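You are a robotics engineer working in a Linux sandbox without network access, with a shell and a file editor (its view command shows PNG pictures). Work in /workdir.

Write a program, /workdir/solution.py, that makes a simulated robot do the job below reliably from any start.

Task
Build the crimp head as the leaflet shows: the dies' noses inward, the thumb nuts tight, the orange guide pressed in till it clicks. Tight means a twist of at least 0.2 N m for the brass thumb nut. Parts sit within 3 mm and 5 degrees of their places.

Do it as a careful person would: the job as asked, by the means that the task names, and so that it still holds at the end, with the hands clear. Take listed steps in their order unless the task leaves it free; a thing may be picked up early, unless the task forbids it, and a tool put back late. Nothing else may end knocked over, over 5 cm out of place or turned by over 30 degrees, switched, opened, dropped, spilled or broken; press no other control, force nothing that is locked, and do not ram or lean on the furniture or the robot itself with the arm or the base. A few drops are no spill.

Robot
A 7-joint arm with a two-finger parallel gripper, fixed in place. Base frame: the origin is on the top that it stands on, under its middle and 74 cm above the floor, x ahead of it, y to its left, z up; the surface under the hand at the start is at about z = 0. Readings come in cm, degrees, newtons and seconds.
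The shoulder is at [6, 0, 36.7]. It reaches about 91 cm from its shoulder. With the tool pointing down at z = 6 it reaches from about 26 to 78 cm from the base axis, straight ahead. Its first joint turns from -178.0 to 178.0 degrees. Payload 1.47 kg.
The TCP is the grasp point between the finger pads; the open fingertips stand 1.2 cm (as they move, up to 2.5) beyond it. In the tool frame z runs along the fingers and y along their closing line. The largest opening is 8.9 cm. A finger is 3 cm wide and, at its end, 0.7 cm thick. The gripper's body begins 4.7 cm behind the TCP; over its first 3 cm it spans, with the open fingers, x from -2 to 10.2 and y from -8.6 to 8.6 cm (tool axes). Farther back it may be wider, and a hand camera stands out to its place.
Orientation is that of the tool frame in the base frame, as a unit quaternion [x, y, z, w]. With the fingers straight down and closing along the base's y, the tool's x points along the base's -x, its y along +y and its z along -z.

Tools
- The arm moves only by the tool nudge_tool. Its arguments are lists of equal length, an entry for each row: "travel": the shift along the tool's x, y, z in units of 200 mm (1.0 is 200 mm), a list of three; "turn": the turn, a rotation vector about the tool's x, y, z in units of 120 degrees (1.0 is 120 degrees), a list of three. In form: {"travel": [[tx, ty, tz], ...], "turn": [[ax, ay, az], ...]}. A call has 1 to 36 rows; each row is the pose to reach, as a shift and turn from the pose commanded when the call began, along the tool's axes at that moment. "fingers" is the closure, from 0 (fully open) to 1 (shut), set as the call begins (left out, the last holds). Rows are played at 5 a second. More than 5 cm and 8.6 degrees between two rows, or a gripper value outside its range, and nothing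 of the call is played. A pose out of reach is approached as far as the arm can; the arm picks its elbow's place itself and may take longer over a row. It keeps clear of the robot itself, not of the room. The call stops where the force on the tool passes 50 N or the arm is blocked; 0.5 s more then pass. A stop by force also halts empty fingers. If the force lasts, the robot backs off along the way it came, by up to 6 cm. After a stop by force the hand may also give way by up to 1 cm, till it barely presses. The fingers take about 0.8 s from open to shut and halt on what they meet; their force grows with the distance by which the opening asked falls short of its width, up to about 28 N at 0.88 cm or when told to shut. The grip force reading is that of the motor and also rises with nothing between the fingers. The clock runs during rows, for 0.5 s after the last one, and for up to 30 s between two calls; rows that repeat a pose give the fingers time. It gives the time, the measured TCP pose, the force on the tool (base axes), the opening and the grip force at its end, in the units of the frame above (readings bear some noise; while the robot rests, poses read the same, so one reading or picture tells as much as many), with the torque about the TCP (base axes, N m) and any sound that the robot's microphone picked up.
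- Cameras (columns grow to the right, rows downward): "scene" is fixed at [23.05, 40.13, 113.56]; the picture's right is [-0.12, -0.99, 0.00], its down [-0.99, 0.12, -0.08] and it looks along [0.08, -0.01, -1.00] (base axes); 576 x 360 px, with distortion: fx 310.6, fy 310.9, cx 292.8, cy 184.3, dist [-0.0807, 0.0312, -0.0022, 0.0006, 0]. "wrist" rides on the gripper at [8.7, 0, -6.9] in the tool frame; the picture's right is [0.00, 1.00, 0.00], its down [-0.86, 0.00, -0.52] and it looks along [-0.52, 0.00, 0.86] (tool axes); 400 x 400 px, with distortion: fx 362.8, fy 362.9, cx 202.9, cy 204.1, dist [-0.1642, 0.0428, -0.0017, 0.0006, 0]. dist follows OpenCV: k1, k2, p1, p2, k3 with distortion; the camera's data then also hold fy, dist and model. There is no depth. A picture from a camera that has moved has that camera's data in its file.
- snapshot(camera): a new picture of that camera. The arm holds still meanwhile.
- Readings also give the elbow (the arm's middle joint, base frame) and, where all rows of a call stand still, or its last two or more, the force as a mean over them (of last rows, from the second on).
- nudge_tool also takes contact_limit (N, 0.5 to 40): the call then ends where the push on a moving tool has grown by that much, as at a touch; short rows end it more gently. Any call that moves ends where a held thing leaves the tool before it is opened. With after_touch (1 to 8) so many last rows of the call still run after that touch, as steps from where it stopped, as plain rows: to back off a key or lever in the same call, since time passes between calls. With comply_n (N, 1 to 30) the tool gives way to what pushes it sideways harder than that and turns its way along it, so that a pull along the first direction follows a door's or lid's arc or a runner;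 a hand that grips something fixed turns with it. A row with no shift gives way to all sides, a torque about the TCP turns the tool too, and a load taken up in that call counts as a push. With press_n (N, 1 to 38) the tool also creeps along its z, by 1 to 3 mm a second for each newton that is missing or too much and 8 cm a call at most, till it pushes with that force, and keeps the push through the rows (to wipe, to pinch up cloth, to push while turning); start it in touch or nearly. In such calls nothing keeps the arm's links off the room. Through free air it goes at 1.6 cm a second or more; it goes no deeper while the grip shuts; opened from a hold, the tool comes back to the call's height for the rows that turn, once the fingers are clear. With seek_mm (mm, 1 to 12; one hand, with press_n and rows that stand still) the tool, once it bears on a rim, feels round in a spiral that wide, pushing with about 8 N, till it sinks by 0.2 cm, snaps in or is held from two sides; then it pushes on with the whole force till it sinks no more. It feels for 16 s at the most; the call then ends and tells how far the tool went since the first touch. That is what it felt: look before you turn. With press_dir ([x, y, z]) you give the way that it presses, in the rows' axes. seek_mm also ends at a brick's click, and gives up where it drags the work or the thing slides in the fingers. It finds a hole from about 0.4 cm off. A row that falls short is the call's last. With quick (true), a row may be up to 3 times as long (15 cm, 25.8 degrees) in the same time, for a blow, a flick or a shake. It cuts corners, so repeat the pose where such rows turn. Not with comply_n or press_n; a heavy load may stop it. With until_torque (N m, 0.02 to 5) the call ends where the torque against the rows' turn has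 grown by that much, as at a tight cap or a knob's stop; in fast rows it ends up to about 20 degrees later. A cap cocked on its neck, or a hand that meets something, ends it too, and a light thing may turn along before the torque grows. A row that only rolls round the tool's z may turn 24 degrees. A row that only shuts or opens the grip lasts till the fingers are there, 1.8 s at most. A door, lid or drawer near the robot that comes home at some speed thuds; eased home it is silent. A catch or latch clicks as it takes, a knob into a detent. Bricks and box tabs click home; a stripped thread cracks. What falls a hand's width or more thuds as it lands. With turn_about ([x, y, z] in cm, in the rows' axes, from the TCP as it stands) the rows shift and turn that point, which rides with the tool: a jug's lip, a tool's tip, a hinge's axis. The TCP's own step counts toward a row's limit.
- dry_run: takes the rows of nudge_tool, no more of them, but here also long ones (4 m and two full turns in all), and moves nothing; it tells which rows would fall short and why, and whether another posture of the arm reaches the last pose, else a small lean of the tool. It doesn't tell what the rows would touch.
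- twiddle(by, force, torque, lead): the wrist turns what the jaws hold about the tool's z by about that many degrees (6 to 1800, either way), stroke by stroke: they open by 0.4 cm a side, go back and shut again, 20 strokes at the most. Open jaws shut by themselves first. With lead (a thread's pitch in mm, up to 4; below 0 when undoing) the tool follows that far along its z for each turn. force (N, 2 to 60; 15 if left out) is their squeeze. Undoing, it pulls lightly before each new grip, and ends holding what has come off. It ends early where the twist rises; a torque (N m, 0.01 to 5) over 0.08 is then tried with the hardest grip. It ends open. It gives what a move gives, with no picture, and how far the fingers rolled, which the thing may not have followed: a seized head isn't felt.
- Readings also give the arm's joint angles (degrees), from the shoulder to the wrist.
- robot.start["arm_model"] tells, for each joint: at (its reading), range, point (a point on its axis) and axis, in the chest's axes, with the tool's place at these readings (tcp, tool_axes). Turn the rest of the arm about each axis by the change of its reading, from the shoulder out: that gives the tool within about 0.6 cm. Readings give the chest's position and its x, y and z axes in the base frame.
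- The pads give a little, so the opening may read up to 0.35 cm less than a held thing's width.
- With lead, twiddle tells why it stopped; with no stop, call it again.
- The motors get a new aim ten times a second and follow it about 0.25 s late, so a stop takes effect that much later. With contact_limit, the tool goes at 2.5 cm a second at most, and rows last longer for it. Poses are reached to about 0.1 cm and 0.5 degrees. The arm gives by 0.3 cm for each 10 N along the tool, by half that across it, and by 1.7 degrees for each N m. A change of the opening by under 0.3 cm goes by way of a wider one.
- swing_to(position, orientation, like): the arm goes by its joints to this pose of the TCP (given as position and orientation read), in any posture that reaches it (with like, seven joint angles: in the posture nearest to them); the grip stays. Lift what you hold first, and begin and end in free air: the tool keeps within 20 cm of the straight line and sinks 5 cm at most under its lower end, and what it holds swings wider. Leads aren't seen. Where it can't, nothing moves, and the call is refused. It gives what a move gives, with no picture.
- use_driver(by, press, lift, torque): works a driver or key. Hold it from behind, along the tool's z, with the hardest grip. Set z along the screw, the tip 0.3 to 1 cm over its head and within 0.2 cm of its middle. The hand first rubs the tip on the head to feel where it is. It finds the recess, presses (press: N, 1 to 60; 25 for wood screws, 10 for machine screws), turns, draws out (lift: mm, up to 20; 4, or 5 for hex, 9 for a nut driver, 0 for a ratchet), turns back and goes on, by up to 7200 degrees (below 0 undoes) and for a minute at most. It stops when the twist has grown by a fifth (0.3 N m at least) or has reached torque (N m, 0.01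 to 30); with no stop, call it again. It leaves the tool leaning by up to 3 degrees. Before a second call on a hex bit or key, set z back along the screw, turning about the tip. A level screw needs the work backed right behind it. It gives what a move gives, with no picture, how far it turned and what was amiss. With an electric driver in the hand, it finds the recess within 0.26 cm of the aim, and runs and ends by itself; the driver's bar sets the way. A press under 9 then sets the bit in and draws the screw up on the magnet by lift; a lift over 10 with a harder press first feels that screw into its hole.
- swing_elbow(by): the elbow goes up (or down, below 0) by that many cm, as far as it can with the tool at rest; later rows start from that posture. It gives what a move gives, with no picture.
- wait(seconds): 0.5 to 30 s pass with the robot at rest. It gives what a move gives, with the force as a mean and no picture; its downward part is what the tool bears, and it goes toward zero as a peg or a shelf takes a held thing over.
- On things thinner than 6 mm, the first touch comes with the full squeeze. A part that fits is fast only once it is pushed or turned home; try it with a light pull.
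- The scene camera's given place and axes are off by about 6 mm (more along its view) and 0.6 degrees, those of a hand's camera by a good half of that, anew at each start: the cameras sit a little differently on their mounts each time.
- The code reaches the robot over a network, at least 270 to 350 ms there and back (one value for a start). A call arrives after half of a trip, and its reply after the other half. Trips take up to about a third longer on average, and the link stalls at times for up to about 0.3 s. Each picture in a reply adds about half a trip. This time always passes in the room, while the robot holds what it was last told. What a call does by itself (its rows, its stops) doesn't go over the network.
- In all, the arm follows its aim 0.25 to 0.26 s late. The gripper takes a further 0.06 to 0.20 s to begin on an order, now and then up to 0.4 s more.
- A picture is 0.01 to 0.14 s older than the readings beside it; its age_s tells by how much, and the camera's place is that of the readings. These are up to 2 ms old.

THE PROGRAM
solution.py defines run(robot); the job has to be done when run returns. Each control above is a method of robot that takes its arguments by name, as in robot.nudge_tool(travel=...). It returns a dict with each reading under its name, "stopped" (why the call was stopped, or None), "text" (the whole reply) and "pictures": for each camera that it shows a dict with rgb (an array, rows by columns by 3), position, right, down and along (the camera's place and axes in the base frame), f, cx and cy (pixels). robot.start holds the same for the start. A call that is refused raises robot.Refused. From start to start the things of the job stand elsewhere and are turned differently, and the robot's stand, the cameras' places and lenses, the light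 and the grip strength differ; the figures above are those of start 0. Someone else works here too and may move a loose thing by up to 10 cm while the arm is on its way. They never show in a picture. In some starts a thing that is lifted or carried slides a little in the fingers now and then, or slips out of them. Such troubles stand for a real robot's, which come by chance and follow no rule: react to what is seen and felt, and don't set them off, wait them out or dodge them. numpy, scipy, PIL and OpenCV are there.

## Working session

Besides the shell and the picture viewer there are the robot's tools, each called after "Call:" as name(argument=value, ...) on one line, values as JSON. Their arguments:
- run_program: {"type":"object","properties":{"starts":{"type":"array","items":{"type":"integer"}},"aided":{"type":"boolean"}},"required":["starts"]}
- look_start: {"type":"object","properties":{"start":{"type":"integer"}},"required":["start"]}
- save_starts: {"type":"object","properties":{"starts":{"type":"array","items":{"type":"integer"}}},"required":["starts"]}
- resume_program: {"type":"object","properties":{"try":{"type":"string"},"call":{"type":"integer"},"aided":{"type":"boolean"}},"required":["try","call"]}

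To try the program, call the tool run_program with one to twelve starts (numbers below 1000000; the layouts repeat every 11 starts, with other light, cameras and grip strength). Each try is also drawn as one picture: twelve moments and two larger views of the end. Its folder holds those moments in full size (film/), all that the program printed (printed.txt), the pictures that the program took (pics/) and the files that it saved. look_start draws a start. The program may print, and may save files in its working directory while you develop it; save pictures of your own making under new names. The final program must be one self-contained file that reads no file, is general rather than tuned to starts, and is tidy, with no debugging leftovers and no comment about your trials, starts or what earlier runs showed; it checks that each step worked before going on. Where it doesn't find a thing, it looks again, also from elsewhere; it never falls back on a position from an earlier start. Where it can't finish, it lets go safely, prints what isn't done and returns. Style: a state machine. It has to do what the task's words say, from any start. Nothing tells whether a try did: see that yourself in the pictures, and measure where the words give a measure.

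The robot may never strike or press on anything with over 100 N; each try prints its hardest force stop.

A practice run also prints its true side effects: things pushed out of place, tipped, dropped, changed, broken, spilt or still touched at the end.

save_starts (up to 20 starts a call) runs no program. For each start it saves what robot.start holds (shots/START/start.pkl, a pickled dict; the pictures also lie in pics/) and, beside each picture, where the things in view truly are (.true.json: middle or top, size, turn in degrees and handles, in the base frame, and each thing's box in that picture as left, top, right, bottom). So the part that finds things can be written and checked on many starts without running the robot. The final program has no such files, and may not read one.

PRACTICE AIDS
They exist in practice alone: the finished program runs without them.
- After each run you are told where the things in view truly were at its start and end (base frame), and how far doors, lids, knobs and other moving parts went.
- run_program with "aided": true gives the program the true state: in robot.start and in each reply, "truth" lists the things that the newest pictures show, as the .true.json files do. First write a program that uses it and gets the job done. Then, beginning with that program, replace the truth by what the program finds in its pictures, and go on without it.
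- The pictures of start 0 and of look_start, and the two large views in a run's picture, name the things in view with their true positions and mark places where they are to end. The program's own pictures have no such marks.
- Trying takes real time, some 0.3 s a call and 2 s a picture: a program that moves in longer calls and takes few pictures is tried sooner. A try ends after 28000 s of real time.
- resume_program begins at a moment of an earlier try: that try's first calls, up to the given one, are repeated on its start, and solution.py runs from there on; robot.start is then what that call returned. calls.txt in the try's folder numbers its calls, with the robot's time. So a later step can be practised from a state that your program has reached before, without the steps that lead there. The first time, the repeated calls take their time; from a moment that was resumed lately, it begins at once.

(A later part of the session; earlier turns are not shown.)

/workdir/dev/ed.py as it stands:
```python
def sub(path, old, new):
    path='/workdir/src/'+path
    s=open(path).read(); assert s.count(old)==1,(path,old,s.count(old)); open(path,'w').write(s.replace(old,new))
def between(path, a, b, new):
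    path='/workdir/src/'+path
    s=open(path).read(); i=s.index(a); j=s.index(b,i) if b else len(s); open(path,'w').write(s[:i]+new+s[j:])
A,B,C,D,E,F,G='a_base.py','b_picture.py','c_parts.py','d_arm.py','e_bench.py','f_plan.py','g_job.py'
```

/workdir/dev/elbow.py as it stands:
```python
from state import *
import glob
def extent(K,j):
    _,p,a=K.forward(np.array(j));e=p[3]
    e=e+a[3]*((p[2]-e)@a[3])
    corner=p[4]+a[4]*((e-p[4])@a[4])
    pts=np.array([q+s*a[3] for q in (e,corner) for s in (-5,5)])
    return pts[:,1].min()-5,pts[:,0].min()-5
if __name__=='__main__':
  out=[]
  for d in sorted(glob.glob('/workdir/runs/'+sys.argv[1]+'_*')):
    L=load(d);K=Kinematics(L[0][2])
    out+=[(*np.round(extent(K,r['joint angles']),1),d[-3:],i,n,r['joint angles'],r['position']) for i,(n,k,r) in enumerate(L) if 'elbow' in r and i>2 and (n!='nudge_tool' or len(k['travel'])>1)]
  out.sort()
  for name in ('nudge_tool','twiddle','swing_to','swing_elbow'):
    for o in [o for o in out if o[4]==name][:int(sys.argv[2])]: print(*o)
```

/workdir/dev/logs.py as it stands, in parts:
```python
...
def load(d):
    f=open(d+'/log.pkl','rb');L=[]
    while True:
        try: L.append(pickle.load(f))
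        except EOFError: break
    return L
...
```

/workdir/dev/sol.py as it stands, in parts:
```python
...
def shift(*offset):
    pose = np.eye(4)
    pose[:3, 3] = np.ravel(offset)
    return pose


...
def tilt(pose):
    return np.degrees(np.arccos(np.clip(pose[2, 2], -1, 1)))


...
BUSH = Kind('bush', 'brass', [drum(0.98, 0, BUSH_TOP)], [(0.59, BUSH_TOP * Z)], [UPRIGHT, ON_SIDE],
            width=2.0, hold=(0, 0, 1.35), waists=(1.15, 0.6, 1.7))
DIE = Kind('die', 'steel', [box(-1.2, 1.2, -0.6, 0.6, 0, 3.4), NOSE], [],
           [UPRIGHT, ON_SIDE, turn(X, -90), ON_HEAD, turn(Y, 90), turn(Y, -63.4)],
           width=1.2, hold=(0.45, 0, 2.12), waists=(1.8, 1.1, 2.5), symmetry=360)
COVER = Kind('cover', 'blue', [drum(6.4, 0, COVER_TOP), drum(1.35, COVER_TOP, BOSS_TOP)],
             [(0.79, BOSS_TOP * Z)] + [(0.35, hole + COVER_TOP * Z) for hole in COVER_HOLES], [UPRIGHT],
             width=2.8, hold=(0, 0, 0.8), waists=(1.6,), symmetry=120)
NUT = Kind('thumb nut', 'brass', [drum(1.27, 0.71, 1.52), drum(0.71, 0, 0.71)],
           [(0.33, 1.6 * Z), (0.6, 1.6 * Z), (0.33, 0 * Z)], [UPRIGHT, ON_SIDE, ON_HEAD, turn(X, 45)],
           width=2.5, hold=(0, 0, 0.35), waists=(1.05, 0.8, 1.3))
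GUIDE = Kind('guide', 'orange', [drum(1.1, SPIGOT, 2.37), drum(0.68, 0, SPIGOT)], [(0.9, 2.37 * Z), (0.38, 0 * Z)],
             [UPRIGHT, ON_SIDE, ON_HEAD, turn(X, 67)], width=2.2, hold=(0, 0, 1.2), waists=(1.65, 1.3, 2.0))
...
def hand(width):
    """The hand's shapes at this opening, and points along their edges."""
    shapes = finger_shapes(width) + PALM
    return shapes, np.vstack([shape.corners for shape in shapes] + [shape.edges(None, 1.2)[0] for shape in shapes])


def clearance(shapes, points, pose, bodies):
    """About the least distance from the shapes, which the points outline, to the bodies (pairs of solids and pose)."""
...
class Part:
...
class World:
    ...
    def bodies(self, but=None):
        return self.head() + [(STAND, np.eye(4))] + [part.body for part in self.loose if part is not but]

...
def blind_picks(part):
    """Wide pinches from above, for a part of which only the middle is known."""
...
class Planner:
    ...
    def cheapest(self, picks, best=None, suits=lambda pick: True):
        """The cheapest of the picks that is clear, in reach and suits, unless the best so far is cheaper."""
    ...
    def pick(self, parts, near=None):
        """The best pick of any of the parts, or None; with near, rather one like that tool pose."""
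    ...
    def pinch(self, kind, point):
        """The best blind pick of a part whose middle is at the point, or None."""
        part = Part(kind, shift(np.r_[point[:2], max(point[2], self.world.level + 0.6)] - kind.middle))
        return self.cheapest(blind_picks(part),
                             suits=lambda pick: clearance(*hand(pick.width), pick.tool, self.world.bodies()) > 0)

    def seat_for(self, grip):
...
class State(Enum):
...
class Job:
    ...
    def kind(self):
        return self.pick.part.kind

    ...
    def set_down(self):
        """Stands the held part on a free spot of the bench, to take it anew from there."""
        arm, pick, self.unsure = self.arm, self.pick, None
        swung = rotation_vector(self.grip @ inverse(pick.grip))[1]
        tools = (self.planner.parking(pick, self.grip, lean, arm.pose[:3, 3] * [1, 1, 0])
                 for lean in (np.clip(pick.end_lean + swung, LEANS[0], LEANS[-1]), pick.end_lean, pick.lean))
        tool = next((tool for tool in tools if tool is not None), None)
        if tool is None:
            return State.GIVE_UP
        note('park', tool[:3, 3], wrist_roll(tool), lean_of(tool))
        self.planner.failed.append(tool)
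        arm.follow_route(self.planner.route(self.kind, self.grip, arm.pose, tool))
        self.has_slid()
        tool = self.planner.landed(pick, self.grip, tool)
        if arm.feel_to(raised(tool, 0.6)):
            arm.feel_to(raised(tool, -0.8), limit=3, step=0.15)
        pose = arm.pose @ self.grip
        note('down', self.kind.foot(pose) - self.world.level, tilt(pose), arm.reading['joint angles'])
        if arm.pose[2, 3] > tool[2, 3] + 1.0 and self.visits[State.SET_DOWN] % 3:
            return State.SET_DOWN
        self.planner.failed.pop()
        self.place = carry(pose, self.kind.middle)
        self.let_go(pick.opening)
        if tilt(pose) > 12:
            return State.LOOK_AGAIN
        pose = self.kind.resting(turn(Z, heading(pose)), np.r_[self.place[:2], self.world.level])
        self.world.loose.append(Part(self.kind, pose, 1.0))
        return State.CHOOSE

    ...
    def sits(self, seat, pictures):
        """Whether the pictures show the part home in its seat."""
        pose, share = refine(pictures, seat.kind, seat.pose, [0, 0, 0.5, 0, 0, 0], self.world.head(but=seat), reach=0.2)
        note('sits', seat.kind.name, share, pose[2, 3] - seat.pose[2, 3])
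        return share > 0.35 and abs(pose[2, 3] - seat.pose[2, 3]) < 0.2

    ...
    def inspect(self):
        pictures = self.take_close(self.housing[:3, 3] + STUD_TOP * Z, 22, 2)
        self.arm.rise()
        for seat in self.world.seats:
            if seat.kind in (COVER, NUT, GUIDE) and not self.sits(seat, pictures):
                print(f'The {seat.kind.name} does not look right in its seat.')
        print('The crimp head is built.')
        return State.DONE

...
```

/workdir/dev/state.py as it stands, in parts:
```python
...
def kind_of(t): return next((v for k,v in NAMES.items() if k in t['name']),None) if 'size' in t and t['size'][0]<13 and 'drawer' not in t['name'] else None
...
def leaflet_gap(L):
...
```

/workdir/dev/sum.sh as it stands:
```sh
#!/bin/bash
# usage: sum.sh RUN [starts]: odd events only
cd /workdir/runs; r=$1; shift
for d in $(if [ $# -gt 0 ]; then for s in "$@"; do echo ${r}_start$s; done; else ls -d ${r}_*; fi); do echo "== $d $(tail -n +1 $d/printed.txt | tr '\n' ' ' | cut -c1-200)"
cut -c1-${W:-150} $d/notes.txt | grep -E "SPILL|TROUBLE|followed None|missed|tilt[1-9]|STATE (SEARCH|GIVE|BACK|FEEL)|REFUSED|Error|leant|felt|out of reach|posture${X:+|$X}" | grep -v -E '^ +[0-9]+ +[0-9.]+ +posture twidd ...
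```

```bash
cd /workdir && N=70 W=170 X="strays|pinch|STATE (SPOT|PINCH)" dev/sum.sh 021 | grep -v -E "swing_elbow|posture"
```

```text
== 021_start149 The crimp head is built. calls 736 time 2093.3 
  77  131.2 SPILL die housing 5.2 [35.2  11.61  0.05]
  79  136.9 TROUBLE Dropped()
 124  221.7 SPILL die housing 8.8 [48.92  9.85  0.05]
 126  231.3 TROUBLE Dropped()
 140  254.1 STATE SEARCH
 155  280.6 STATE SPOT_STRAY
 169  329.5 strays [array([53.06, 11.49,  0.99]), array([37.01,  7.96,  4.81]), array([35.45,  9.44,  0.56])]
 169  329.5 STATE PINCH
 173  343.6 pinch [-0.04  0.01 -0.01]
 187  367.7 followed None
 245  475.6 pick <die m0.84 at [53.53  0.9   0.65] tilt90 roll-1 lean30>-60 w3.6 c5.9 bench>
 287  555.9 pick <die m0.73 at [31.02  9.1   0.65] tilt90 roll-4 lean-15>-15 w3.4 c17.1 bench>
 306  589.2 pick <die m0.70 at [31.1   9.09  0.65] tilt90 roll-4 lean-15>-15 w3.4 c17.5 bench>
 325  624.8 pick <die m0.71 at [31.1   9.08  0.65] tilt90 roll-4 lean-15>-15 w3.4 c17.4 bench>
 352  682.3 pick <die m0.78 at [54.97  1.1   0.65] tilt90 roll-41 lean30>-60 w3.6 c6.4 bench>
 426  831.0 missed 0.00 [-0.01  0.02  0.01]
 515 1450.6 SPILL thumb nut housing 8.2 [48.29 10.64  0.05]
 517 1457.1 TROUBLE Dropped()
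 531 1480.4 pick <thumb nut m0.71 at [49.31  9.59  0.81] tilt180 roll15 lean30>-60 w2.5 c16.1 bench>
 567 1559.9 pick <thumb nut m0.83 at [52.57 24.13  1.09] tilt45 roll6 lean-15>30 w2.5 c2.5 bench>
 632 1894.6 SPILL guide housing 5.2 [44.88 12.04  0.05]
 634 1900.0 TROUBLE Dropped()
 648 1924.3 pick <guide m0.80 at [51.61  9.26  1.23] tilt180 roll0 lean30>-60 w2.2 c14.7 bench>
 683 1998.4 pick <guide m0.81 at [50.95 25.43  1.15] tilt90 roll20 lean30>-60 w2.2 c4.6 bench>
== 021_start150 The crimp head is built. calls 832 time 2107.3 
  62  103.6 SPILL die housing 8.8 [26.59 22.32  0.01]
  64  108.8 TROUBLE Dropped()
 110  187.2 SPILL die housing 8.8 [43.87 20.3   0.01]
 112  193.2 TROUBLE Dropped()
 237  409.7 pick <die m0.69 at [25.67 18.86  0.61] tilt90 roll42 lean5>5 w3.4 c16.1 bench>
 269  467.7 pick <die m0.80 at [49.04  9.32  0.61] tilt90 roll10 lean30>-60 w3.6 c6.0 bench>
 298  534.4 SPILL die tray [54.5  18.    0.01]
 300  540.7 TROUBLE Dropped()
 314  563.0 STATE SEARCH
 329  590.1 STATE SPOT_STRAY
 343  637.2 strays [array([56.41, 19.38,  1.69])]
 343  637.2 STATE PINCH
 347  649.1 pinch [-0.    0.1   0.25]
 360  670.6 followed None
 373  691.0 pick <die m0.80 at [54.58 10.95  0.61] tilt90 roll53 lean30>-60 w3.6 c10.7 bench>
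 456  849.4 SPILL thumb nut housing 8.2 [43.27 20.26  0.01]
 458  855.8 TROUBLE Dropped()
 473  878.9 STATE SEARCH
 488  905.0 STATE SPOT_STRAY
 502  952.1 strays [array([51.08, 27.39,  1.97])]
 502  952.1 STATE PINCH
 506  963.8 pinch [-0.02 -0.08  0.01]
 616 1506.2 SPILL thumb nut tray [58.   18.    0.01]
 618 1512.3 TROUBLE Dropped()
 632 1534.1 pick <thumb nut m0.79 at [57.33 12.1   1.28] tilt90 roll-82 lean0>0 w2.5 c11.4 bench>
 662 1606.2 pick <thumb nut m0.81 at [58.66 10.71  1.28] tilt90 roll-128 lean30>-60 w2.5 c5.9 bench>
 719 1871.3 pick <guide m0.81 at [46.27  1.23  1.1 ] tilt67 roll-138 lean20>20 w2.2 c41.0 bench>
 747 1936.9 pick <guide m0.81 at [52.84 11.48  1.11] tilt90 roll51 lean0>0 w2.2 c11.2 bench>
 776 1999.2 pick <guide m0.81 at [59.01 11.05  1.11] tilt90 roll-129 lean30>-60 w2.2 c4.8 bench>
== 021_start151 The crimp head is built. calls 530 time 1576.9 
 100  167.9 SPILL die housing 8.8 [39.33 13.37  0.1 ]
 102  175.8 TROUBLE Dropped()
 185  323.0 pick <die m0.78 at [45.59 16.86  0.7 ] tilt90 roll11 lean35>-55 w3.6 c9.0 bench>
 263  466.5 SPILL thumb nut tray [48.  37.   0.1]
 265  472.5 TROUBLE Dropped()
 279  494.1 STATE SEARCH
 294  519.6 STATE SPOT_STRAY
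 308  566.8 strays [array([48.91, 37.13,  2.09])]
 308  566.8 STATE PINCH
 312  579.0 pinch [ 0.03  0.08 -0.  ]
 395 1181.6     nudge_tool [16.75, 19.81, 8.02] 2.58 [0.5, 1.2, -0.7] out of reach, approached as far as the arm can: row 2 (row 2: the arm would meet the robot's body
 459 1444.7 SPILL guide housing 8.8 [33.86 12.48  0.1 ]
 461 1451.4 TROUBLE Dropped()
 476 1474.3 pick <guide m0.85 at [31.62  6.45  1.2 ] tilt90 roll-1 lean30>-60 w2.2 c5.8 bench>
== 021_start152 The crimp head is built. calls 935 time 2353.1 
  81  147.4 SPILL die housing 8.8 [31.43 23.61  0.02]
  83  154.7 TROUBLE Dropped()
 179  336.4 SPILL die housing 8.2 [32.39 22.28  0.02]
 181  343.9 TROUBLE Dropped()
 259  507.5 SPILL die housing 5.2 [40.69 30.19  0.02]
 261  513.7 TROUBLE Dropped()
 314  615.2 pick <die m0.77 at [42.78 36.92  0.62] tilt90 roll-18 lean30>-60 w3.6 c6.7 bench>
 346  672.0 SPILL die tray [58.   35.    0.02]
 348  677.7 TROUBLE Dropped()
 362  700.6 pick <die m0.65 at [59.82 38.24  1.82] tilt90 roll142 lean0>0 w1.2 c12.0 bench>
 391  769.2 pick <die m0.69 at [47.19 38.99  1.82] tilt90 roll-128 lean30>-60 w1.2 c4.1 bench>
 437  865.4 pick <die m0.77 at [71.64 40.01  0.62] tilt90 roll-20 lean-35>-35 w3.4 c17.0 bench>
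 465  925.4 pick <die m0.76 at [63.11 16.94  0.62] tilt90 roll-69 lean30>-60 w3.6 c6.9 bench>
 579 1314.7 SPILL thumb nut tray [54.5  31.    0.02]
 581 1320.5 TROUBLE Dropped()
 595 1344.4 STATE SEARCH
 610 1371.7 STATE SPOT_STRAY
 624 1418.4 strays [array([55.14, 33.  ,  2.49])]
 624 1418.4 STATE PINCH
 628 1430.2 pinch [-0.21  0.08  0.25]
 631 1435.8 TROUBLE Dropped()
 702 1764.0 pick <thumb nut m0.78 at [52.1  34.77  0.78] tilt180 roll30 lean30>-60 w2.5 c16.0 bench>
 716 1791.4 TROUBLE Dropped()
 795 2079.0 SPILL guide housing 8.2 [47.11 20.74  0.02]
 798 2091.2 TROUBLE Dropped()
 812 2113.8 pick <guide m0.85 at [51.38 23.96  1.2 ] tilt180 roll0 lean30>-60 w2.2 c14.7 bench>
 846 2190.4 pick <guide m0.80 at [37.24 46.13  1.2 ] tilt180 roll30 lean30>-60 w2.2 c15.9 bench>
 880 2260.2 pick <guide m0.85 at [35.11 43.24  1.12] tilt90 roll-1 lean30>-60 w2.2 c4.6 bench>
```

```bash
cd /workdir/dev && python elbow.py 021 3; cat state.py | head -60
```

```text
-16.4 -8.2 150 66 nudge_tool [53.8, -29.3, -4.9, 151.4, -6.5, 60.5, -46.4] [26.66, 21.63, 28.14]
-15.4 23.5 151 206 nudge_tool [-22.2, 47.4, 49.0, 105.2, -55.3, -5.0, 8.4] [67.69, 33.37, 28.06]
-14.9 -8.9 149 95 nudge_tool [41.7, -27.9, -1.4, 151.3, -5.3, 56.0, -98.3] [31.0, 19.51, 28.1]
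-8.2 9.7 149 503 twiddle [12.6, 8.7, -4.0, 154.7, 1.1, 16.8, -45.8] [40.04, 4.88, 9.55]
-7.3 12.7 149 619 twiddle [7.0, 16.7, 10.0, 142.2, -8.5, 21.6, -47.0] [44.49, 12.63, 9.55]
-6.9 9.6 149 499 twiddle [25.6, 9.5, -15.5, 155.0, 7.6, 15.7, 66.3] [39.98, 4.84, 9.32]
-15.4 -8.3 151 403 swing_to [59.2, -28.4, 1.6, 151.6, 0.9, 57.0, 14.1] [21.14, 27.16, 27.99]
-15.4 -8.3 151 451 swing_to [59.0, -28.6, 1.7, 151.7, 0.8, 56.9, 14.2] [21.2, 27.14, 28.04]
-15.1 -9.6 152 197 swing_to [44.1, -29.0, 1.6, 152.1, 0.9, 56.8, 46.0] [27.61, 22.23, 28.01]
-7.9 26.9 151 200 swing_elbow [1.5, 54.4, 13.9, 130.8, -31.6, -51.8, -14.8] [53.7, 27.14, 7.42]
-4.7 9.5 150 161 swing_elbow [17.2, 13.5, 12.9, 147.9, -8.7, 19.0, -142.2] [38.19, 19.89, 9.49]
2.2 9.2 149 613 swing_elbow [61.1, 22.8, -38.7, 140.4, 34.5, 25.7, 175.4] [44.45, 12.59, 9.2]
from logs import *
from sol import *
np.set_printoptions(precision=1,suppress=True,linewidth=200)
NAMES={'bush':BUSH,'die':DIE,'cover':COVER,'nut':NUT,'guide':GUIDE}
def kind_of(t): return next((v for k,v in NAMES.items() if k in t['name']),None) if 'size' in t and t['size'][0]<13 and 'drawer' not in t['name'] else None
def setup(run):
    L,h,P=pics(run);W=World(h)
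    ks=[k for k in P if k>12][:7];seen={}
    for k in ks:
        for t in L[k][2]['truth']:
            if kind_of(t): seen[tuple(np.round(t['centre']))]=t
    W.loose=[Part(kind_of(t),kind_of(t).resting(turn(Z,t['yaw']),np.r_[t['centre'][:2],h[2,3]]),.8) for t in seen.values()]
    B=Bench([P[k] for k in ks],h,W.head()+[q.body for q in W.loose])
    return L,P,W,Planner(Kinematics(L[0][2]),W,B)
def tool_of(r): return frame(r['position'],Rotation.from_quat(r['orientation']).as_matrix())
def leaflet_gap(L):
    t=next((t for n,k,r in L for t in r.get('truth',[]) if t['name']=='leaflet'),None)
    if t is None: return None
    F=shift(*t['centre'][:2],0)@turn(Z,t['yaw'])@turn(Z,90)@turn(X,90)
    tent=Prism([(-9.65,0),(9.65,0),(0,26.5)],-21,21);out=[];cur=tool_of(L[0][2]);w=8.9
    for i,(n,k,r) in enumerate(L):
        if 'position' not in r: continue
        ps=[tool_of(r)]
        if n=='nudge_tool' and not r['stopped']: ps+=[cur@twist(np.r_[np.array(a)*20,np.array(b)*120]) for a,b in zip(k['travel'],k['turn'])][::2]
        out.append((round(min(tent.distance(carry(inverse(F)@p,hand(round(r['width']))[1])).min() for p in ps),1),i));cur=ps[0]
    return sorted(out)[:3]
```

```bash
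cd /workdir/runs && awk '$1>=124 && $1<=200' 021_start149/notes.txt | cut -c1-220 | grep -v -E "swing_elbow|posture" ; echo ......; awk '$1>=285 && $1<=352' 021_start149/notes.txt | cut -c1-220 | grep -v -E "swing_elbow|posture"; echo .....; awk '$1>=418 && $1<=450' 021_start149/notes.txt | cut -c1-220 | grep -v -E "swing_elbow|posture"
```

```text
 124  221.7 grip 0.68 [ 0.09 -0.01  0.03] 1.19
 124  221.7 STATE BRING
 124  221.7 SPILL die housing 8.8 [48.92  9.85  0.05]
 126  231.3 TROUBLE Dropped()
 126  231.3 STATE RECOVER
 127  233.3 STATE LOOK_AGAIN
 140  254.1   seen (6.0s) guide[45.3 22.6] t0 m0.78; gone ['guide']
 140  254.1 STATE CHOOSE
 140  254.1 STATE SEARCH
 155  280.6   seen (48.7s) cover[21.5  8.3] t0 m0.82; die[60.3 27.5] t0 m0.82; guide[45.3 22.6] t0 m0.80; die[36.4 -6.3] t0 m0.79; thumb nut[21.4 28.8] t0 m0.70; thumb nut[61.4 -2.4] t0 m0.69; die[31.   9.1] t90 m0.73; t
 155  280.6 STATE CHOOSE
 155  280.6 STATE SPOT_STRAY
 169  329.5 strays [array([53.06, 11.49,  0.99]), array([37.01,  7.96,  4.81]), array([35.45,  9.44,  0.56])]
 169  329.5 STATE PINCH
 169  329.5 pick <die m0.00 at [53.06 11.49  0.99] tilt0 roll14 lean-20>-20 w2.6 c3.7 bench> 6.20 [53.06 11.49  0.49]
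 173  343.6 pinch [-0.04  0.01 -0.01]
 175  347.2 STATE SET_DOWN
 175  347.2 park [54.06  0.84  3.96] -0.17 -20.28
 177  349.8 slid 0.00 0.04 [-0.24 -0.    0.28] 1.60
 179  355.7 down -0.76 0.17 [12.4, 39.0, -20.6, 133.3, -51.1, -17.7, 49.4]
 181  359.0 STATE CHOOSE
 181  359.0 STATE APPROACH
 181  359.0 pick <die m1.00 at [55.06  1.04  1.75] tilt0 roll-0 lean0>0 w1.2 c0.0 seat1>
 187  367.7 followed None
 187  367.7 STATE LOOK_AGAIN
 200  387.8   seen (12.1s) die[53.5  0.9] t90 m0.84; thumb nut[61.5 -2.3] t0 m0.76; thumb nut[42.9 -7.3] t0 m0.73; gone ['thumb nut', 'thumb nut']
 200  387.8 STATE CHOOSE
 200  387.8 STATE APPROACH
 200  387.8 pick <die m0.82 at [60.32 27.52  1.75] tilt0 roll-33 lean0>0 w1.2 c1.1 seat1>
......
 287  555.9 sits die 0.61 -0.08
 287  555.9 STATE CHOOSE
 287  555.9 STATE APPROACH
 287  555.9 pick <die m0.73 at [31.02  9.1   0.65] tilt90 roll-4 lean-15>-15 w3.4 c17.1 bench>
 292  566.1 followed [31.14  9.15  0.65]
 292  566.1 STATE LOOK_AGAIN
 306  589.2   seen (2.8s) cover[21.6  8.3] t0 m0.81; die[31.1  9.1] t90 m0.70; gone ['cover', 'die']
 306  589.2 STATE CHOOSE
 306  589.2 STATE APPROACH
 306  589.2 pick <die m0.70 at [31.1   9.09  0.65] tilt90 roll-4 lean-15>-15 w3.4 c17.5 bench>
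 311  601.5 followed [31.14  9.15  0.65]
 311  601.5 STATE LOOK_AGAIN
 325  624.8   seen (3.0s) cover[21.6  8.3] t0 m0.82; die[31.1  9.1] t90 m0.71; gone ['cover', 'die']
 325  624.8 STATE CHOOSE
 325  624.8 STATE APPROACH
 325  624.8 pick <die m0.71 at [31.1   9.08  0.65] tilt90 roll-4 lean-15>-15 w3.4 c17.4 bench>
 330  637.4 followed [31.13  9.13  0.65]
 330  637.4 STATE GRASP
 331  642.3     nudge_tool [30.98, 9.1, 3.1] 5.01 [-1.1, 0.3, 0.1] stopped in row 10: touch
 333  643.9 grip 0.61 [-0.   -0.04  0.19] 3.41
 333  643.9 STATE SET_DOWN
 333  643.9 park [54.88  1.06  3.13] 50.08 -15.00
 335  653.5 slid 0.68 0.80 [-0.03  0.    0.02] 0.71
 337  658.6     nudge_tool [54.79, 1.21, 3.19] 3.41 [0.3, 0.7, 0.4] stopped in row 7: touch
 337  658.6 down -0.01 89.99 [32.1, 39.7, -23.8, 129.2, 14.4, 7.0, 48.8]
 339  661.7 STATE LOOK_AGAIN
 352  682.3   seen (10.7s) thumb nut[42.9 -7.3] t0 m0.76; thumb nut[61.5 -2.3] t0 m0.75; die[55.   1.1] t90 m0.78; gone ['thumb nut', 'thumb nut']
 352  682.3 STATE CHOOSE
 352  682.3 STATE APPROACH
 352  682.3 pick <die m0.78 at [54.97  1.1   0.65] tilt90 roll-41 lean30>-60 w3.6 c6.4 bench>
.....
 422  822.5 followed [61.47 -2.28  0.81]
 422  822.5 STATE GRASP
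 426  831.0 missed 0.00 [-0.01  0.02  0.01]
 428  834.0 STATE LOOK_AGAIN
 441  855.5   seen (10.3s) thumb nut[63.6 -8.4] t0 m0.75; gone []
 441  855.5 STATE CHOOSE
 441  855.5 STATE APPROACH
 441  855.5 pick <thumb nut m0.70 at [21.37 28.84  0.81] tilt0 roll-30 lean0>0 w2.5 c1.1 seat9>
 446  875.8 followed [21.48 28.95  0.81]
 446  875.8 STATE GRASP
```

```bash
cd /workdir/dev && cat show.py logs.py; python - <<'E'
from state import *
for s in (149,150,151,152):
    L=load('021_start%d'%s); print(s,leaflet_gap(L))
E
```

```text
import sys
from logs import *
run=sys.argv[1];L=load('/workdir/runs/'+run);ims=[]
for c in map(int,sys.argv[2:]):
    while 'wrist' not in L[c][2].get('pictures',{}): c+=1
    ims.append(label(255*(np.float32(L[c][2]['pictures']['wrist']['rgb'])/255)**.8,c))
mont(ims,4,'/workdir/view/a.png',.75)
import pickle,sys,numpy as np,cv2
sys.path.insert(0,'/workdir/dev')
def load(d):
    f=open(d+'/log.pkl','rb');L=[]
    while True:
        try: L.append(pickle.load(f))
        except EOFError: break
    return L
def shots(L):
    "list of (data,width,truth,index)"
    out=[];w=L[0][2]['width']
    for i,(n,k,r) in enumerate(L):
        if 'width' in r: w=r['width']
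        if n=='snapshot' and 'wrist' in r.get('pictures',{}): out.append((r['pictures']['wrist'],w,r.get('truth'),i))
    return out
def mont(ims,cols,path,scale=1):
    ims=[np.ascontiguousarray(np.clip(i,0,255).astype(np.uint8)) for i in ims]
    h=max(i.shape[0] for i in ims);w=max(i.shape[1] for i in ims)
    ims=[np.pad(i,((0,h-i.shape[0]),(0,w-i.shape[1]),(0,0))) for i in ims]
    while len(ims)%cols: ims.append(ims[0]*0)
    m=np.vstack([np.hstack(ims[i:i+cols]) for i in range(0,len(ims),cols)])
    if scale!=1: m=cv2.resize(m,None,fx=scale,fy=scale,interpolation=cv2.INTER_CUBIC if scale>1 else cv2.INTER_AREA)
    cv2.imwrite(path,m[:,:,::-1])
def overlay(p,kind,pose,known=(),half=None,size=320):
    from sol import visible_edges,carry
    c=p.project(carry(pose,kind.middle));half=half or int(1.25*kind.radius*p.scale_at(pose[:3,3]))+6
    z=size/(2*half);M=np.c_[z*np.eye(2),size/2-z*c]
    im=cv2.warpAffine(np.uint8(255*(p.rgb/255)**.7),M,(size,size),flags=cv2.INTER_CUBIC)
    pts,_=visible_edges(p,kind,pose,known)
    for q in (p.project(carry(pose,pts))-c)*z+size/2: cv2.circle(im,tuple(np.int32(q*16)),16,(255,0,255),-1,cv2.LINE_AA,4)
    return im
def label(im,*t):
    im=np.ascontiguousarray(np.uint8(np.clip(im,0,255)))
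    for i,s in enumerate(t): cv2.putText(im,str(s),(3,14+16*i),0,.5,(255,255,0),1,cv2.LINE_AA)
    return im
def pics(run):
    from sol import Picture
    L=load('/workdir/runs/'+run);h,e,b,g=pickle.load(open('/workdir/runs/%s/cal.pkl'%run,'rb'))
    return L,h,{i:Picture(d,w,e,g) for d,w,t,i in shots(L)}Traceback (most recent call last):
  File "<stdin>", line 3, in <module>
  File "/workdir/dev/logs.py", line 4, in load
    f=open(d+'/log.pkl','rb');L=[]
FileNotFoundError: [Errno 2] No such file or directory: '021_start149/log.pkl'
```

```bash
cd /workdir && ls runs/021_start149 runs/021_start149/film | head -40; head -5 runs/021_start149/calls.txt; grep -n -i -E "twiddle" runs/021_start149/calls.txt | head -3 | cut -c1-400; du -sh runs; df -h /workdir | tail -1; cd dev; python - <<'E'
from state import *
for s in (149,150,151,152):
    L=load('/workdir/runs/021_start%d'%s); print(s,leaflet_gap(L))
L=load('/workdir/runs/021_start149')
last={}
for i,(n,k,r) in enumerate(L):
    for t in r.get('truth',[]):
        if kind_of(t) in (DIE,BUSH) and t['centre'][2]>3: last[tuple(np.round(t['centre'][:2]))]=(i,t)
for v in last.values(): print(v)
E
```

```text
runs/021_start149:
cal.pkl
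calls.txt
film
film.png
log.pkl
notes.txt
pics
printed.txt
solution.py

runs/021_start149/film:
00_0s.png
01_57s.png
02_92s.png
03_153s.png
04_262s.png
05_429s.png
06_595s.png
07_823s.png
08_1121s.png
09_1405s.png
10_1643s.png
11_2094s.png
1 1.0 s nudge_tool
2 4.8 s swing_to
3 5.1 s snapshot
4 7.7 s swing_to
5 8.1 s snapshot
465:465 976.2 s twiddle
467:467 1048.4 s twiddle
469:469 1120.8 s twiddle
4.2G	runs
/dev/vda        252G  5.8G   76G   8% /
149 [(np.float64(1.9), 513), (np.float64(1.9), 514), (np.float64(2.5), 509)]
150 [(np.float64(-1.0), 726), (np.float64(-1.0), 727), (np.float64(-0.6), 722)]
151 [(np.float64(4.1), 192), (np.float64(4.1), 193), (np.float64(4.7), 189)]
152 [(np.float64(3.2), 281), (np.float64(3.2), 282), (np.float64(3.3), 283)]
(736, {'name': 'brass nest bush', 'centre': [40.0, 10.0, 3.4], 'size': [2.0, 2.0, 2.3], 'yaw': -132.0, 'tilt': 0, 'foot_top_z': [2.2, 4.5]})
(736, {'name': 'crimp die', 'centre': [37.6, 10.0, 3.9], 'size': [3.6, 1.2, 3.4], 'yaw': -180.0, 'tilt': 0, 'foot_top_z': [2.2, 5.6]})
(78, {'name': 'crimp die', 'centre': [35.1, 11.7, 10.2], 'size': [3.6, 1.2, 3.4], 'yaw': 20.0, 'tilt': 19, 'foot_top_z': [8.0, 12.4]})
(736, {'name': 'crimp die', 'centre': [38.8, 7.9, 3.9], 'size': [3.6, 1.2, 3.4], 'yaw': -120.0, 'tilt': 0, 'foot_top_z': [2.2, 5.6]})
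(125, {'name': 'crimp die', 'centre': [48.8, 9.7, 6.0], 'size': [3.6, 1.2, 3.4], 'yaw': -122.0, 'tilt': 8, 'foot_top_z': [4.0, 7.9]})
(177, {'name': 'crimp die', 'centre': [53.9, 1.0, 6.2], 'size': [3.6, 1.2, 3.4], 'yaw': -89.0, 'tilt': 67, 'foot_top_z': [5.0, 7.4]})
(736, {'name': 'crimp die', 'centre': [42.4, 10.0, 3.9], 'size': [3.6, 1.2, 3.4], 'yaw': 0.0, 'tilt': 0, 'foot_top_z': [2.2, 5.6]})
(736, {'name': 'crimp die', 'centre': [41.2, 12.0, 3.9], 'size': [3.6, 1.2, 3.4], 'yaw': 60.0, 'tilt': 0, 'foot_top_z': [2.2, 5.6]})
(256, {'name': 'crimp die', 'centre': [51.4, 10.0, 4.5], 'size': [3.6, 1.2, 3.4], 'yaw': -86.0, 'tilt': 79, 'foot_top_z': [3.6, 5.5]})
(257, {'name': 'crimp die', 'centre': [48.9, 19.3, 4.4], 'size': [3.6, 1.2, 3.4], 'yaw': -80.0, 'tilt': 71, 'foot_top_z': [3.3, 5.5]})
(258, {'name': 'crimp die', 'centre': [55.1, 25.6, 4.2], 'size': [3.6, 1.2, 3.4], 'yaw': -82.0, 'tilt': 62, 'foot_top_z': [2.9, 5.6]})
(259, {'name': 'crimp die', 'centre': [58.0, 26.9, 4.6], 'size': [3.6, 1.2, 3.4], 'yaw': -83.0, 'tilt': 33, 'foot_top_z': [2.9, 6.4]})
(262, {'name': 'crimp die', 'centre': [59.0, 27.0, 5.7], 'size': [3.6, 1.2, 3.4], 'yaw': -83.0, 'tilt': 0, 'foot_top_z': [4.0, 7.4]})
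(736, {'name': 'crimp die', 'centre': [41.2, 7.9, 3.9], 'size': [3.6, 1.2, 3.4], 'yaw': -60.0, 'tilt': 0, 'foot_top_z': [2.2, 5.6]})
(335, {'name': 'crimp die', 'centre': [54.8, 1.2, 4.7], 'size': [3.6, 1.2, 3.4], 'yaw': 131.0, 'tilt': 90, 'foot_top_z': [4.1, 5.3]})
(362, {'name': 'crimp die', 'centre': [52.4, 8.8, 4.5], 'size': [3.6, 1.2, 3.4], 'yaw': 119.0, 'tilt': 80, 'foot_top_z': [3.6, 5.4]})
(363, {'name': 'crimp die', 'centre': [49.5, 18.1, 4.4], 'size': [3.6, 1.2, 3.4], 'yaw': 115.0, 'tilt': 72, 'foot_top_z': [3.3, 5.5]})
(364, {'name': 'crimp die', 'centre': [54.6, 24.1, 4.0], 'size': [3.6, 1.2, 3.4], 'yaw': 99.0, 'tilt': 62, 'foot_top_z': [2.7, 5.4]})
(365, {'name': 'crimp die', 'centre': [57.9, 25.0, 4.5], 'size': [3.6, 1.2, 3.4], 'yaw': 95.0, 'tilt': 33, 'foot_top_z': [2.7, 6.3]})
(368, {'name': 'crimp die', 'centre': [58.9, 25.1, 5.6], 'size': [3.6, 1.2, 3.4], 'yaw': 95.0, 'tilt': 0, 'foot_top_z': [3.9, 7.3]})
(736, {'name': 'crimp die', 'centre': [38.8, 12.1, 3.9], 'size': [3.6, 1.2, 3.4], 'yaw': 120.0, 'tilt': 0, 'foot_top_z': [2.2, 5.6]})
```

```bash
cd /workdir/runs && awk '$1>=692 && $1<=750' 021_start150/notes.txt | cut -c1-200 | grep -v -E "swing_elbow|posture"; cd ../dev; python - <<'E'
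from state import *
L=load('/workdir/runs/021_start150');prev=None
for i,(n,k,r) in enumerate(L):
    for t in r.get('truth',[]):
        if kind_of(t) is GUIDE and (t['centre'],t['tilt'])!=prev: prev=(t['centre'],t['tilt']);print(i,n,prev,r.get('position'))
E
python show.py 021_start150 706 710 718 723
```

```text
 697 1682.6 grip 0.67 [-0.03  0.02  0.02] 2.54
 697 1682.6 STATE BRING
 699 1690.1 slid 0.65 0.59 [ 0.2 -0.  -0.1] 4.56
 699 1690.1 STATE INSERT
 704 1696.6 over 1.17 [ 0.06 -0.04 -1.17]
 705 1699.8 pressed 0.58 [-0.03  0.06 -0.58] 0.19
 705 1699.8 STATE START_THREAD
 706 1703.0 turned 0.45 [-0.12  0.02 -0.45]
 707 1704.6 pulled 0.45 [7.3, 1.8, -12.7] [7.57, 1.23, -12.94]
 707 1704.6 STATE TIGHTEN
 712 1777.4 twiddled -0.18 1160.00 None
 712 1777.4 STATE TIGHTEN
 714 1852.5     twiddle [35.12, 14.81, 9.01] 3.87 [0.1, -0.3, 0.3] stopped: the twist at the wrist rose to the torque asked for
 714 1852.5 twiddled -0.15 854.00 the twist at the wrist rose to the torque asked for
 714 1852.5 STATE CHECK_TWIST
 716 1868.5     twiddle [35.01, 14.83, 9.49] 3.94 [-0.8, 0.0, 0.4] stopped: the twist at the wrist rose to the torque asked for
 716 1868.5 twiddled 0.33 17.00 the twist at the wrist rose to the torque asked for
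 716 1868.5 STATE VERIFY
 719 1871.3 sits thumb nut 0.74 -0.05
 719 1871.3 STATE CHOOSE
 719 1871.3 STATE APPROACH
 719 1871.3 pick <guide m0.81 at [46.27  1.23  1.1 ] tilt67 roll-138 lean20>20 w2.2 c41.0 bench>
 724 1888.2 followed [46.23  1.26  1.1 ]
 724 1888.2 STATE GRASP
 726 1895.0     nudge_tool [46.31, 1.34, 3.16] 2.93 [-0.5, 1.3, 0.3] stopped in row 10: touch
 728 1896.4 grip 0.30 [0. 0. 0.] 2.19
 728 1896.4 STATE SET_DOWN
 728 1896.4 park [52.89 11.08  2.96] 50.12 10.00
 730 1909.8 slid 0.27 0.53 [ 0.01  0.   -0.44] 17.29
 732 1914.4     nudge_tool [52.76, 11.21, 3.18] 2.19 [0.8, -0.6, 0.8] stopped in row 4: touch
 732 1914.4 down 0.30 84.24 [10.9, 38.2, 0.6, 117.2, 13.6, 32.0, 36.5]
 734 1917.2 STATE LOOK_AGAIN
 747 1936.9   seen (7.0s) guide[52.8 11.5] t90 m0.81; gone []
 747 1936.9 STATE CHOOSE
 747 1936.9 STATE APPROACH
 747 1936.9 pick <guide m0.81 at [52.84 11.48  1.11] tilt90 roll51 lean0>0 w2.2 c11.2 bench>
0 start ([47.3, 17.9, 1.2], 0) [46.06, -4.44, 36.68]
458 nudge_tool ([46.1, 1.3, 1.1], 75) [42.84, 20.62, 10.09]
726 nudge_tool ([46.5, 1.3, 1.1], 90) [46.31, 1.34, 3.16]
727 nudge_tool ([46.4, 1.2, 1.1], 90) [46.33, 1.36, 3.17]
729 nudge_tool ([52.7, 11.1, 5.1], 90) [52.85, 11.02, 7.2]
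731 nudge_tool ([52.7, 11.3, 1.4], 90) [52.78, 11.23, 3.46]
732 nudge_tool ([52.6, 11.3, 1.1], 90) [52.76, 11.21, 3.18]
733 nudge_tool ([52.8, 11.5, 1.1], 90) [52.7, 11.13, 3.18]
758 nudge_tool ([59.1, 10.9, 5.1], 90) [58.69, 11.26, 6.74]
760 nudge_tool ([58.9, 11.2, 1.7], 90) [58.52, 11.55, 3.34]
761 nudge_tool ([59.0, 11.0, 1.1], 90) [58.52, 11.37, 2.68]
785 nudge_tool ([59.0, 11.1, 1.1], 90) [58.08, 11.88, 3.04]
787 nudge_tool ([49.1, 12.2, 5.1], 81) [48.9, 13.06, 7.19]
788 nudge_tool ([45.1, 22.4, 4.8], 73) [45.23, 22.98, 7.0]
789 nudge_tool ([40.9, 32.9, 4.4], 64) [41.1, 33.07, 6.64]
790 nudge_tool ([40.0, 38.4, 4.7], 37) [39.32, 38.02, 6.83]
791 nudge_tool ([40.8, 39.0, 5.5], 1) [39.12, 38.12, 6.77]
793 snapshot ([40.8, 39.1, 5.5], 1) None
794 nudge_tool ([40.9, 38.9, 1.9], 1) [39.17, 38.02, 3.09]
795 nudge_tool ([41.0, 39.0, 1.4], 1) [39.3, 38.14, 2.57]
796 nudge_tool ([41.0, 39.0, 1.2], 0) [39.29, 38.14, 2.56]
808 nudge_tool ([41.0, 39.1, 1.2], 0) [40.98, 39.07, 3.68]
810 nudge_tool ([34.9, 20.1, 10.0], 1) [34.97, 20.15, 12.48]
811 snapshot ([34.9, 20.2, 10.0], 1) None
812 nudge_tool ([35.0, 19.9, 9.2], 1) [34.98, 19.95, 11.69]
813 nudge_tool ([35.1, 20.1, 9.4], 1) [35.1, 20.17, 11.82]
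814 nudge_tool ([35.0, 20.0, 9.4], 0) [35.04, 20.02, 11.83]
815 nudge_tool ([34.9, 20.1, 9.3], 1) [34.96, 20.07, 11.82]
816 nudge_tool ([35.1, 20.1, 9.2], 0) [35.1, 20.11, 11.71]
817 nudge_tool ([35.0, 20.1, 8.8], 0) [35.03, 20.08, 11.25]
818 nudge_tool ([35.0, 20.1, 8.1], 0) [34.99, 20.06, 10.59]
```

View /workdir/view/a.png

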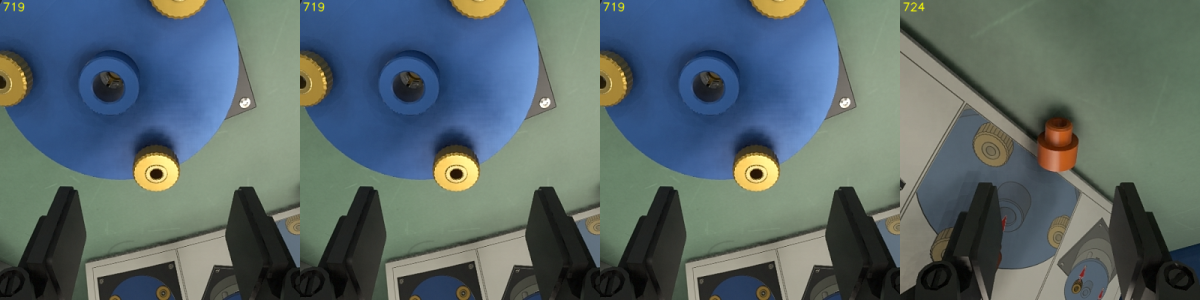

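```bash
cd /workdir/dev && python - <<'E'
from ed import *
sub(F,'''        """The best blind pick of a part whose middle is at the point, or None."""
        part = Part(kind, shift(np.r_[point[:2], max(point[2], self.world.level + 0.6)] - kind.middle))
        return self.cheapest(blind_picks(part),
                             suits=lambda pick: clearance(*hand(pick.width), pick.tool, self.world.bodies()) > 0)
''','''        """The best blind pick of a part whose middle is at the point, or None. It must close on nothing known."""
        def closes_freely(pick):
            return all(clearance(*hand(width), pick.tool, self.world.bodies()) > 0 for width in (pick.width, 0.8))

        part = Part(kind, shift(np.r_[point[:2], max(point[2], self.world.level + 0.6)] - kind.middle))
        return self.cheapest(blind_picks(part), suits=closes_freely)
''')
sub(G,'''        if tilt(pose) > 12:
            return State.LOOK_AGAIN
''','''        if tilt(pose) > 12 or not pick.part.match:
            return State.LOOK_AGAIN
''')
sub(G,'''        for seat in self.world.seats:
            if seat.kind in (COVER, NUT, GUIDE) and not self.sits(seat, pictures):
                print(f'The {seat.kind.name} does not look right in its seat.')
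        print('The crimp head is built.')
''','''        doubtful = [seat.kind.name for seat in self.world.seats
                    if seat.kind in (COVER, NUT, GUIDE) and not self.sits(seat, pictures)]
        print(f'Fitted, but not seen to sit right: {", ".join(doubtful)}' if doubtful else 'The crimp head is built.')
''')
E
cat > final.sh <<'E'
#!/bin/bash
cd /workdir; cat src/[a-z]_*.py | grep -v -E '^\s*note\(' > dev/final.py
python - <<'P'
import ast,re,collections
s=open('/workdir/dev/final.py').read();t=ast.parse(s)
print('lines',s.count('\n'),'longest',max(map(len,s.split('\n'))),'over120',sum(len(l)>120 for l in s.split('\n')),'note' in s)
words=collections.Counter(re.findall(r'[A-Za-z_]\w*',s))
for n in ast.walk(t):
    if isinstance(n,(ast.FunctionDef,ast.ClassDef)) and words[n.name]<2 and n.name.upper() not in words: print('unused def',n.name)
    if isinstance(n,ast.FunctionDef):
        st={x.id for x in ast.walk(n) if isinstance(x,ast.Name) and isinstance(x.ctx,ast.Store)}|{a.arg for a in n.args.args}
        ld={x.id for x in ast.walk(n) if isinstance(x,ast.Name) and isinstance(x.ctx,ast.Load)}
        for v in st-ld-{'_','self'}: print('unused var',n.name,v)
for n in t.body:
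    if isinstance(n,(ast.Import,ast.ImportFrom)):
        for a in n.names:
            if words[a.asname or a.name]<2: print('unused import',a.name)
    if isinstance(n,ast.Assign):
        for x in ast.walk(n):
            if isinstance(x,ast.Name) and isinstance(x.ctx,ast.Store) and words[x.id]<2: print('unused const',x.id)
for n in ast.walk(t):
    if isinstance(n,ast.Attribute) and isinstance(n.ctx,ast.Store) and words[n.attr]<2: print('unused attr',n.attr)
P
E
chmod +x final.sh; ./final.sh; awk 'length>120{print FILENAME": "FNR": "length}' ../src/*.py
```

```text
lines 1963 longest 128 over120 17 False
../src/b_picture.py: 264: 122
../src/b_picture.py: 277: 121
../src/b_picture.py: 290: 122
../src/c_parts.py: 38: 124
../src/c_parts.py: 136: 122
../src/f_plan.py: 135: 127
../src/f_plan.py: 150: 123
../src/f_plan.py: 178: 123
../src/f_plan.py: 214: 123
../src/f_plan.py: 255: 126
../src/f_plan.py: 292: 128
../src/f_plan.py: 296: 122
../src/f_plan.py: 327: 123
../src/g_job.py: 98: 127
../src/g_job.py: 134: 127
../src/g_job.py: 226: 122
../src/g_job.py: 237: 121
../src/g_job.py: 457: 124
```

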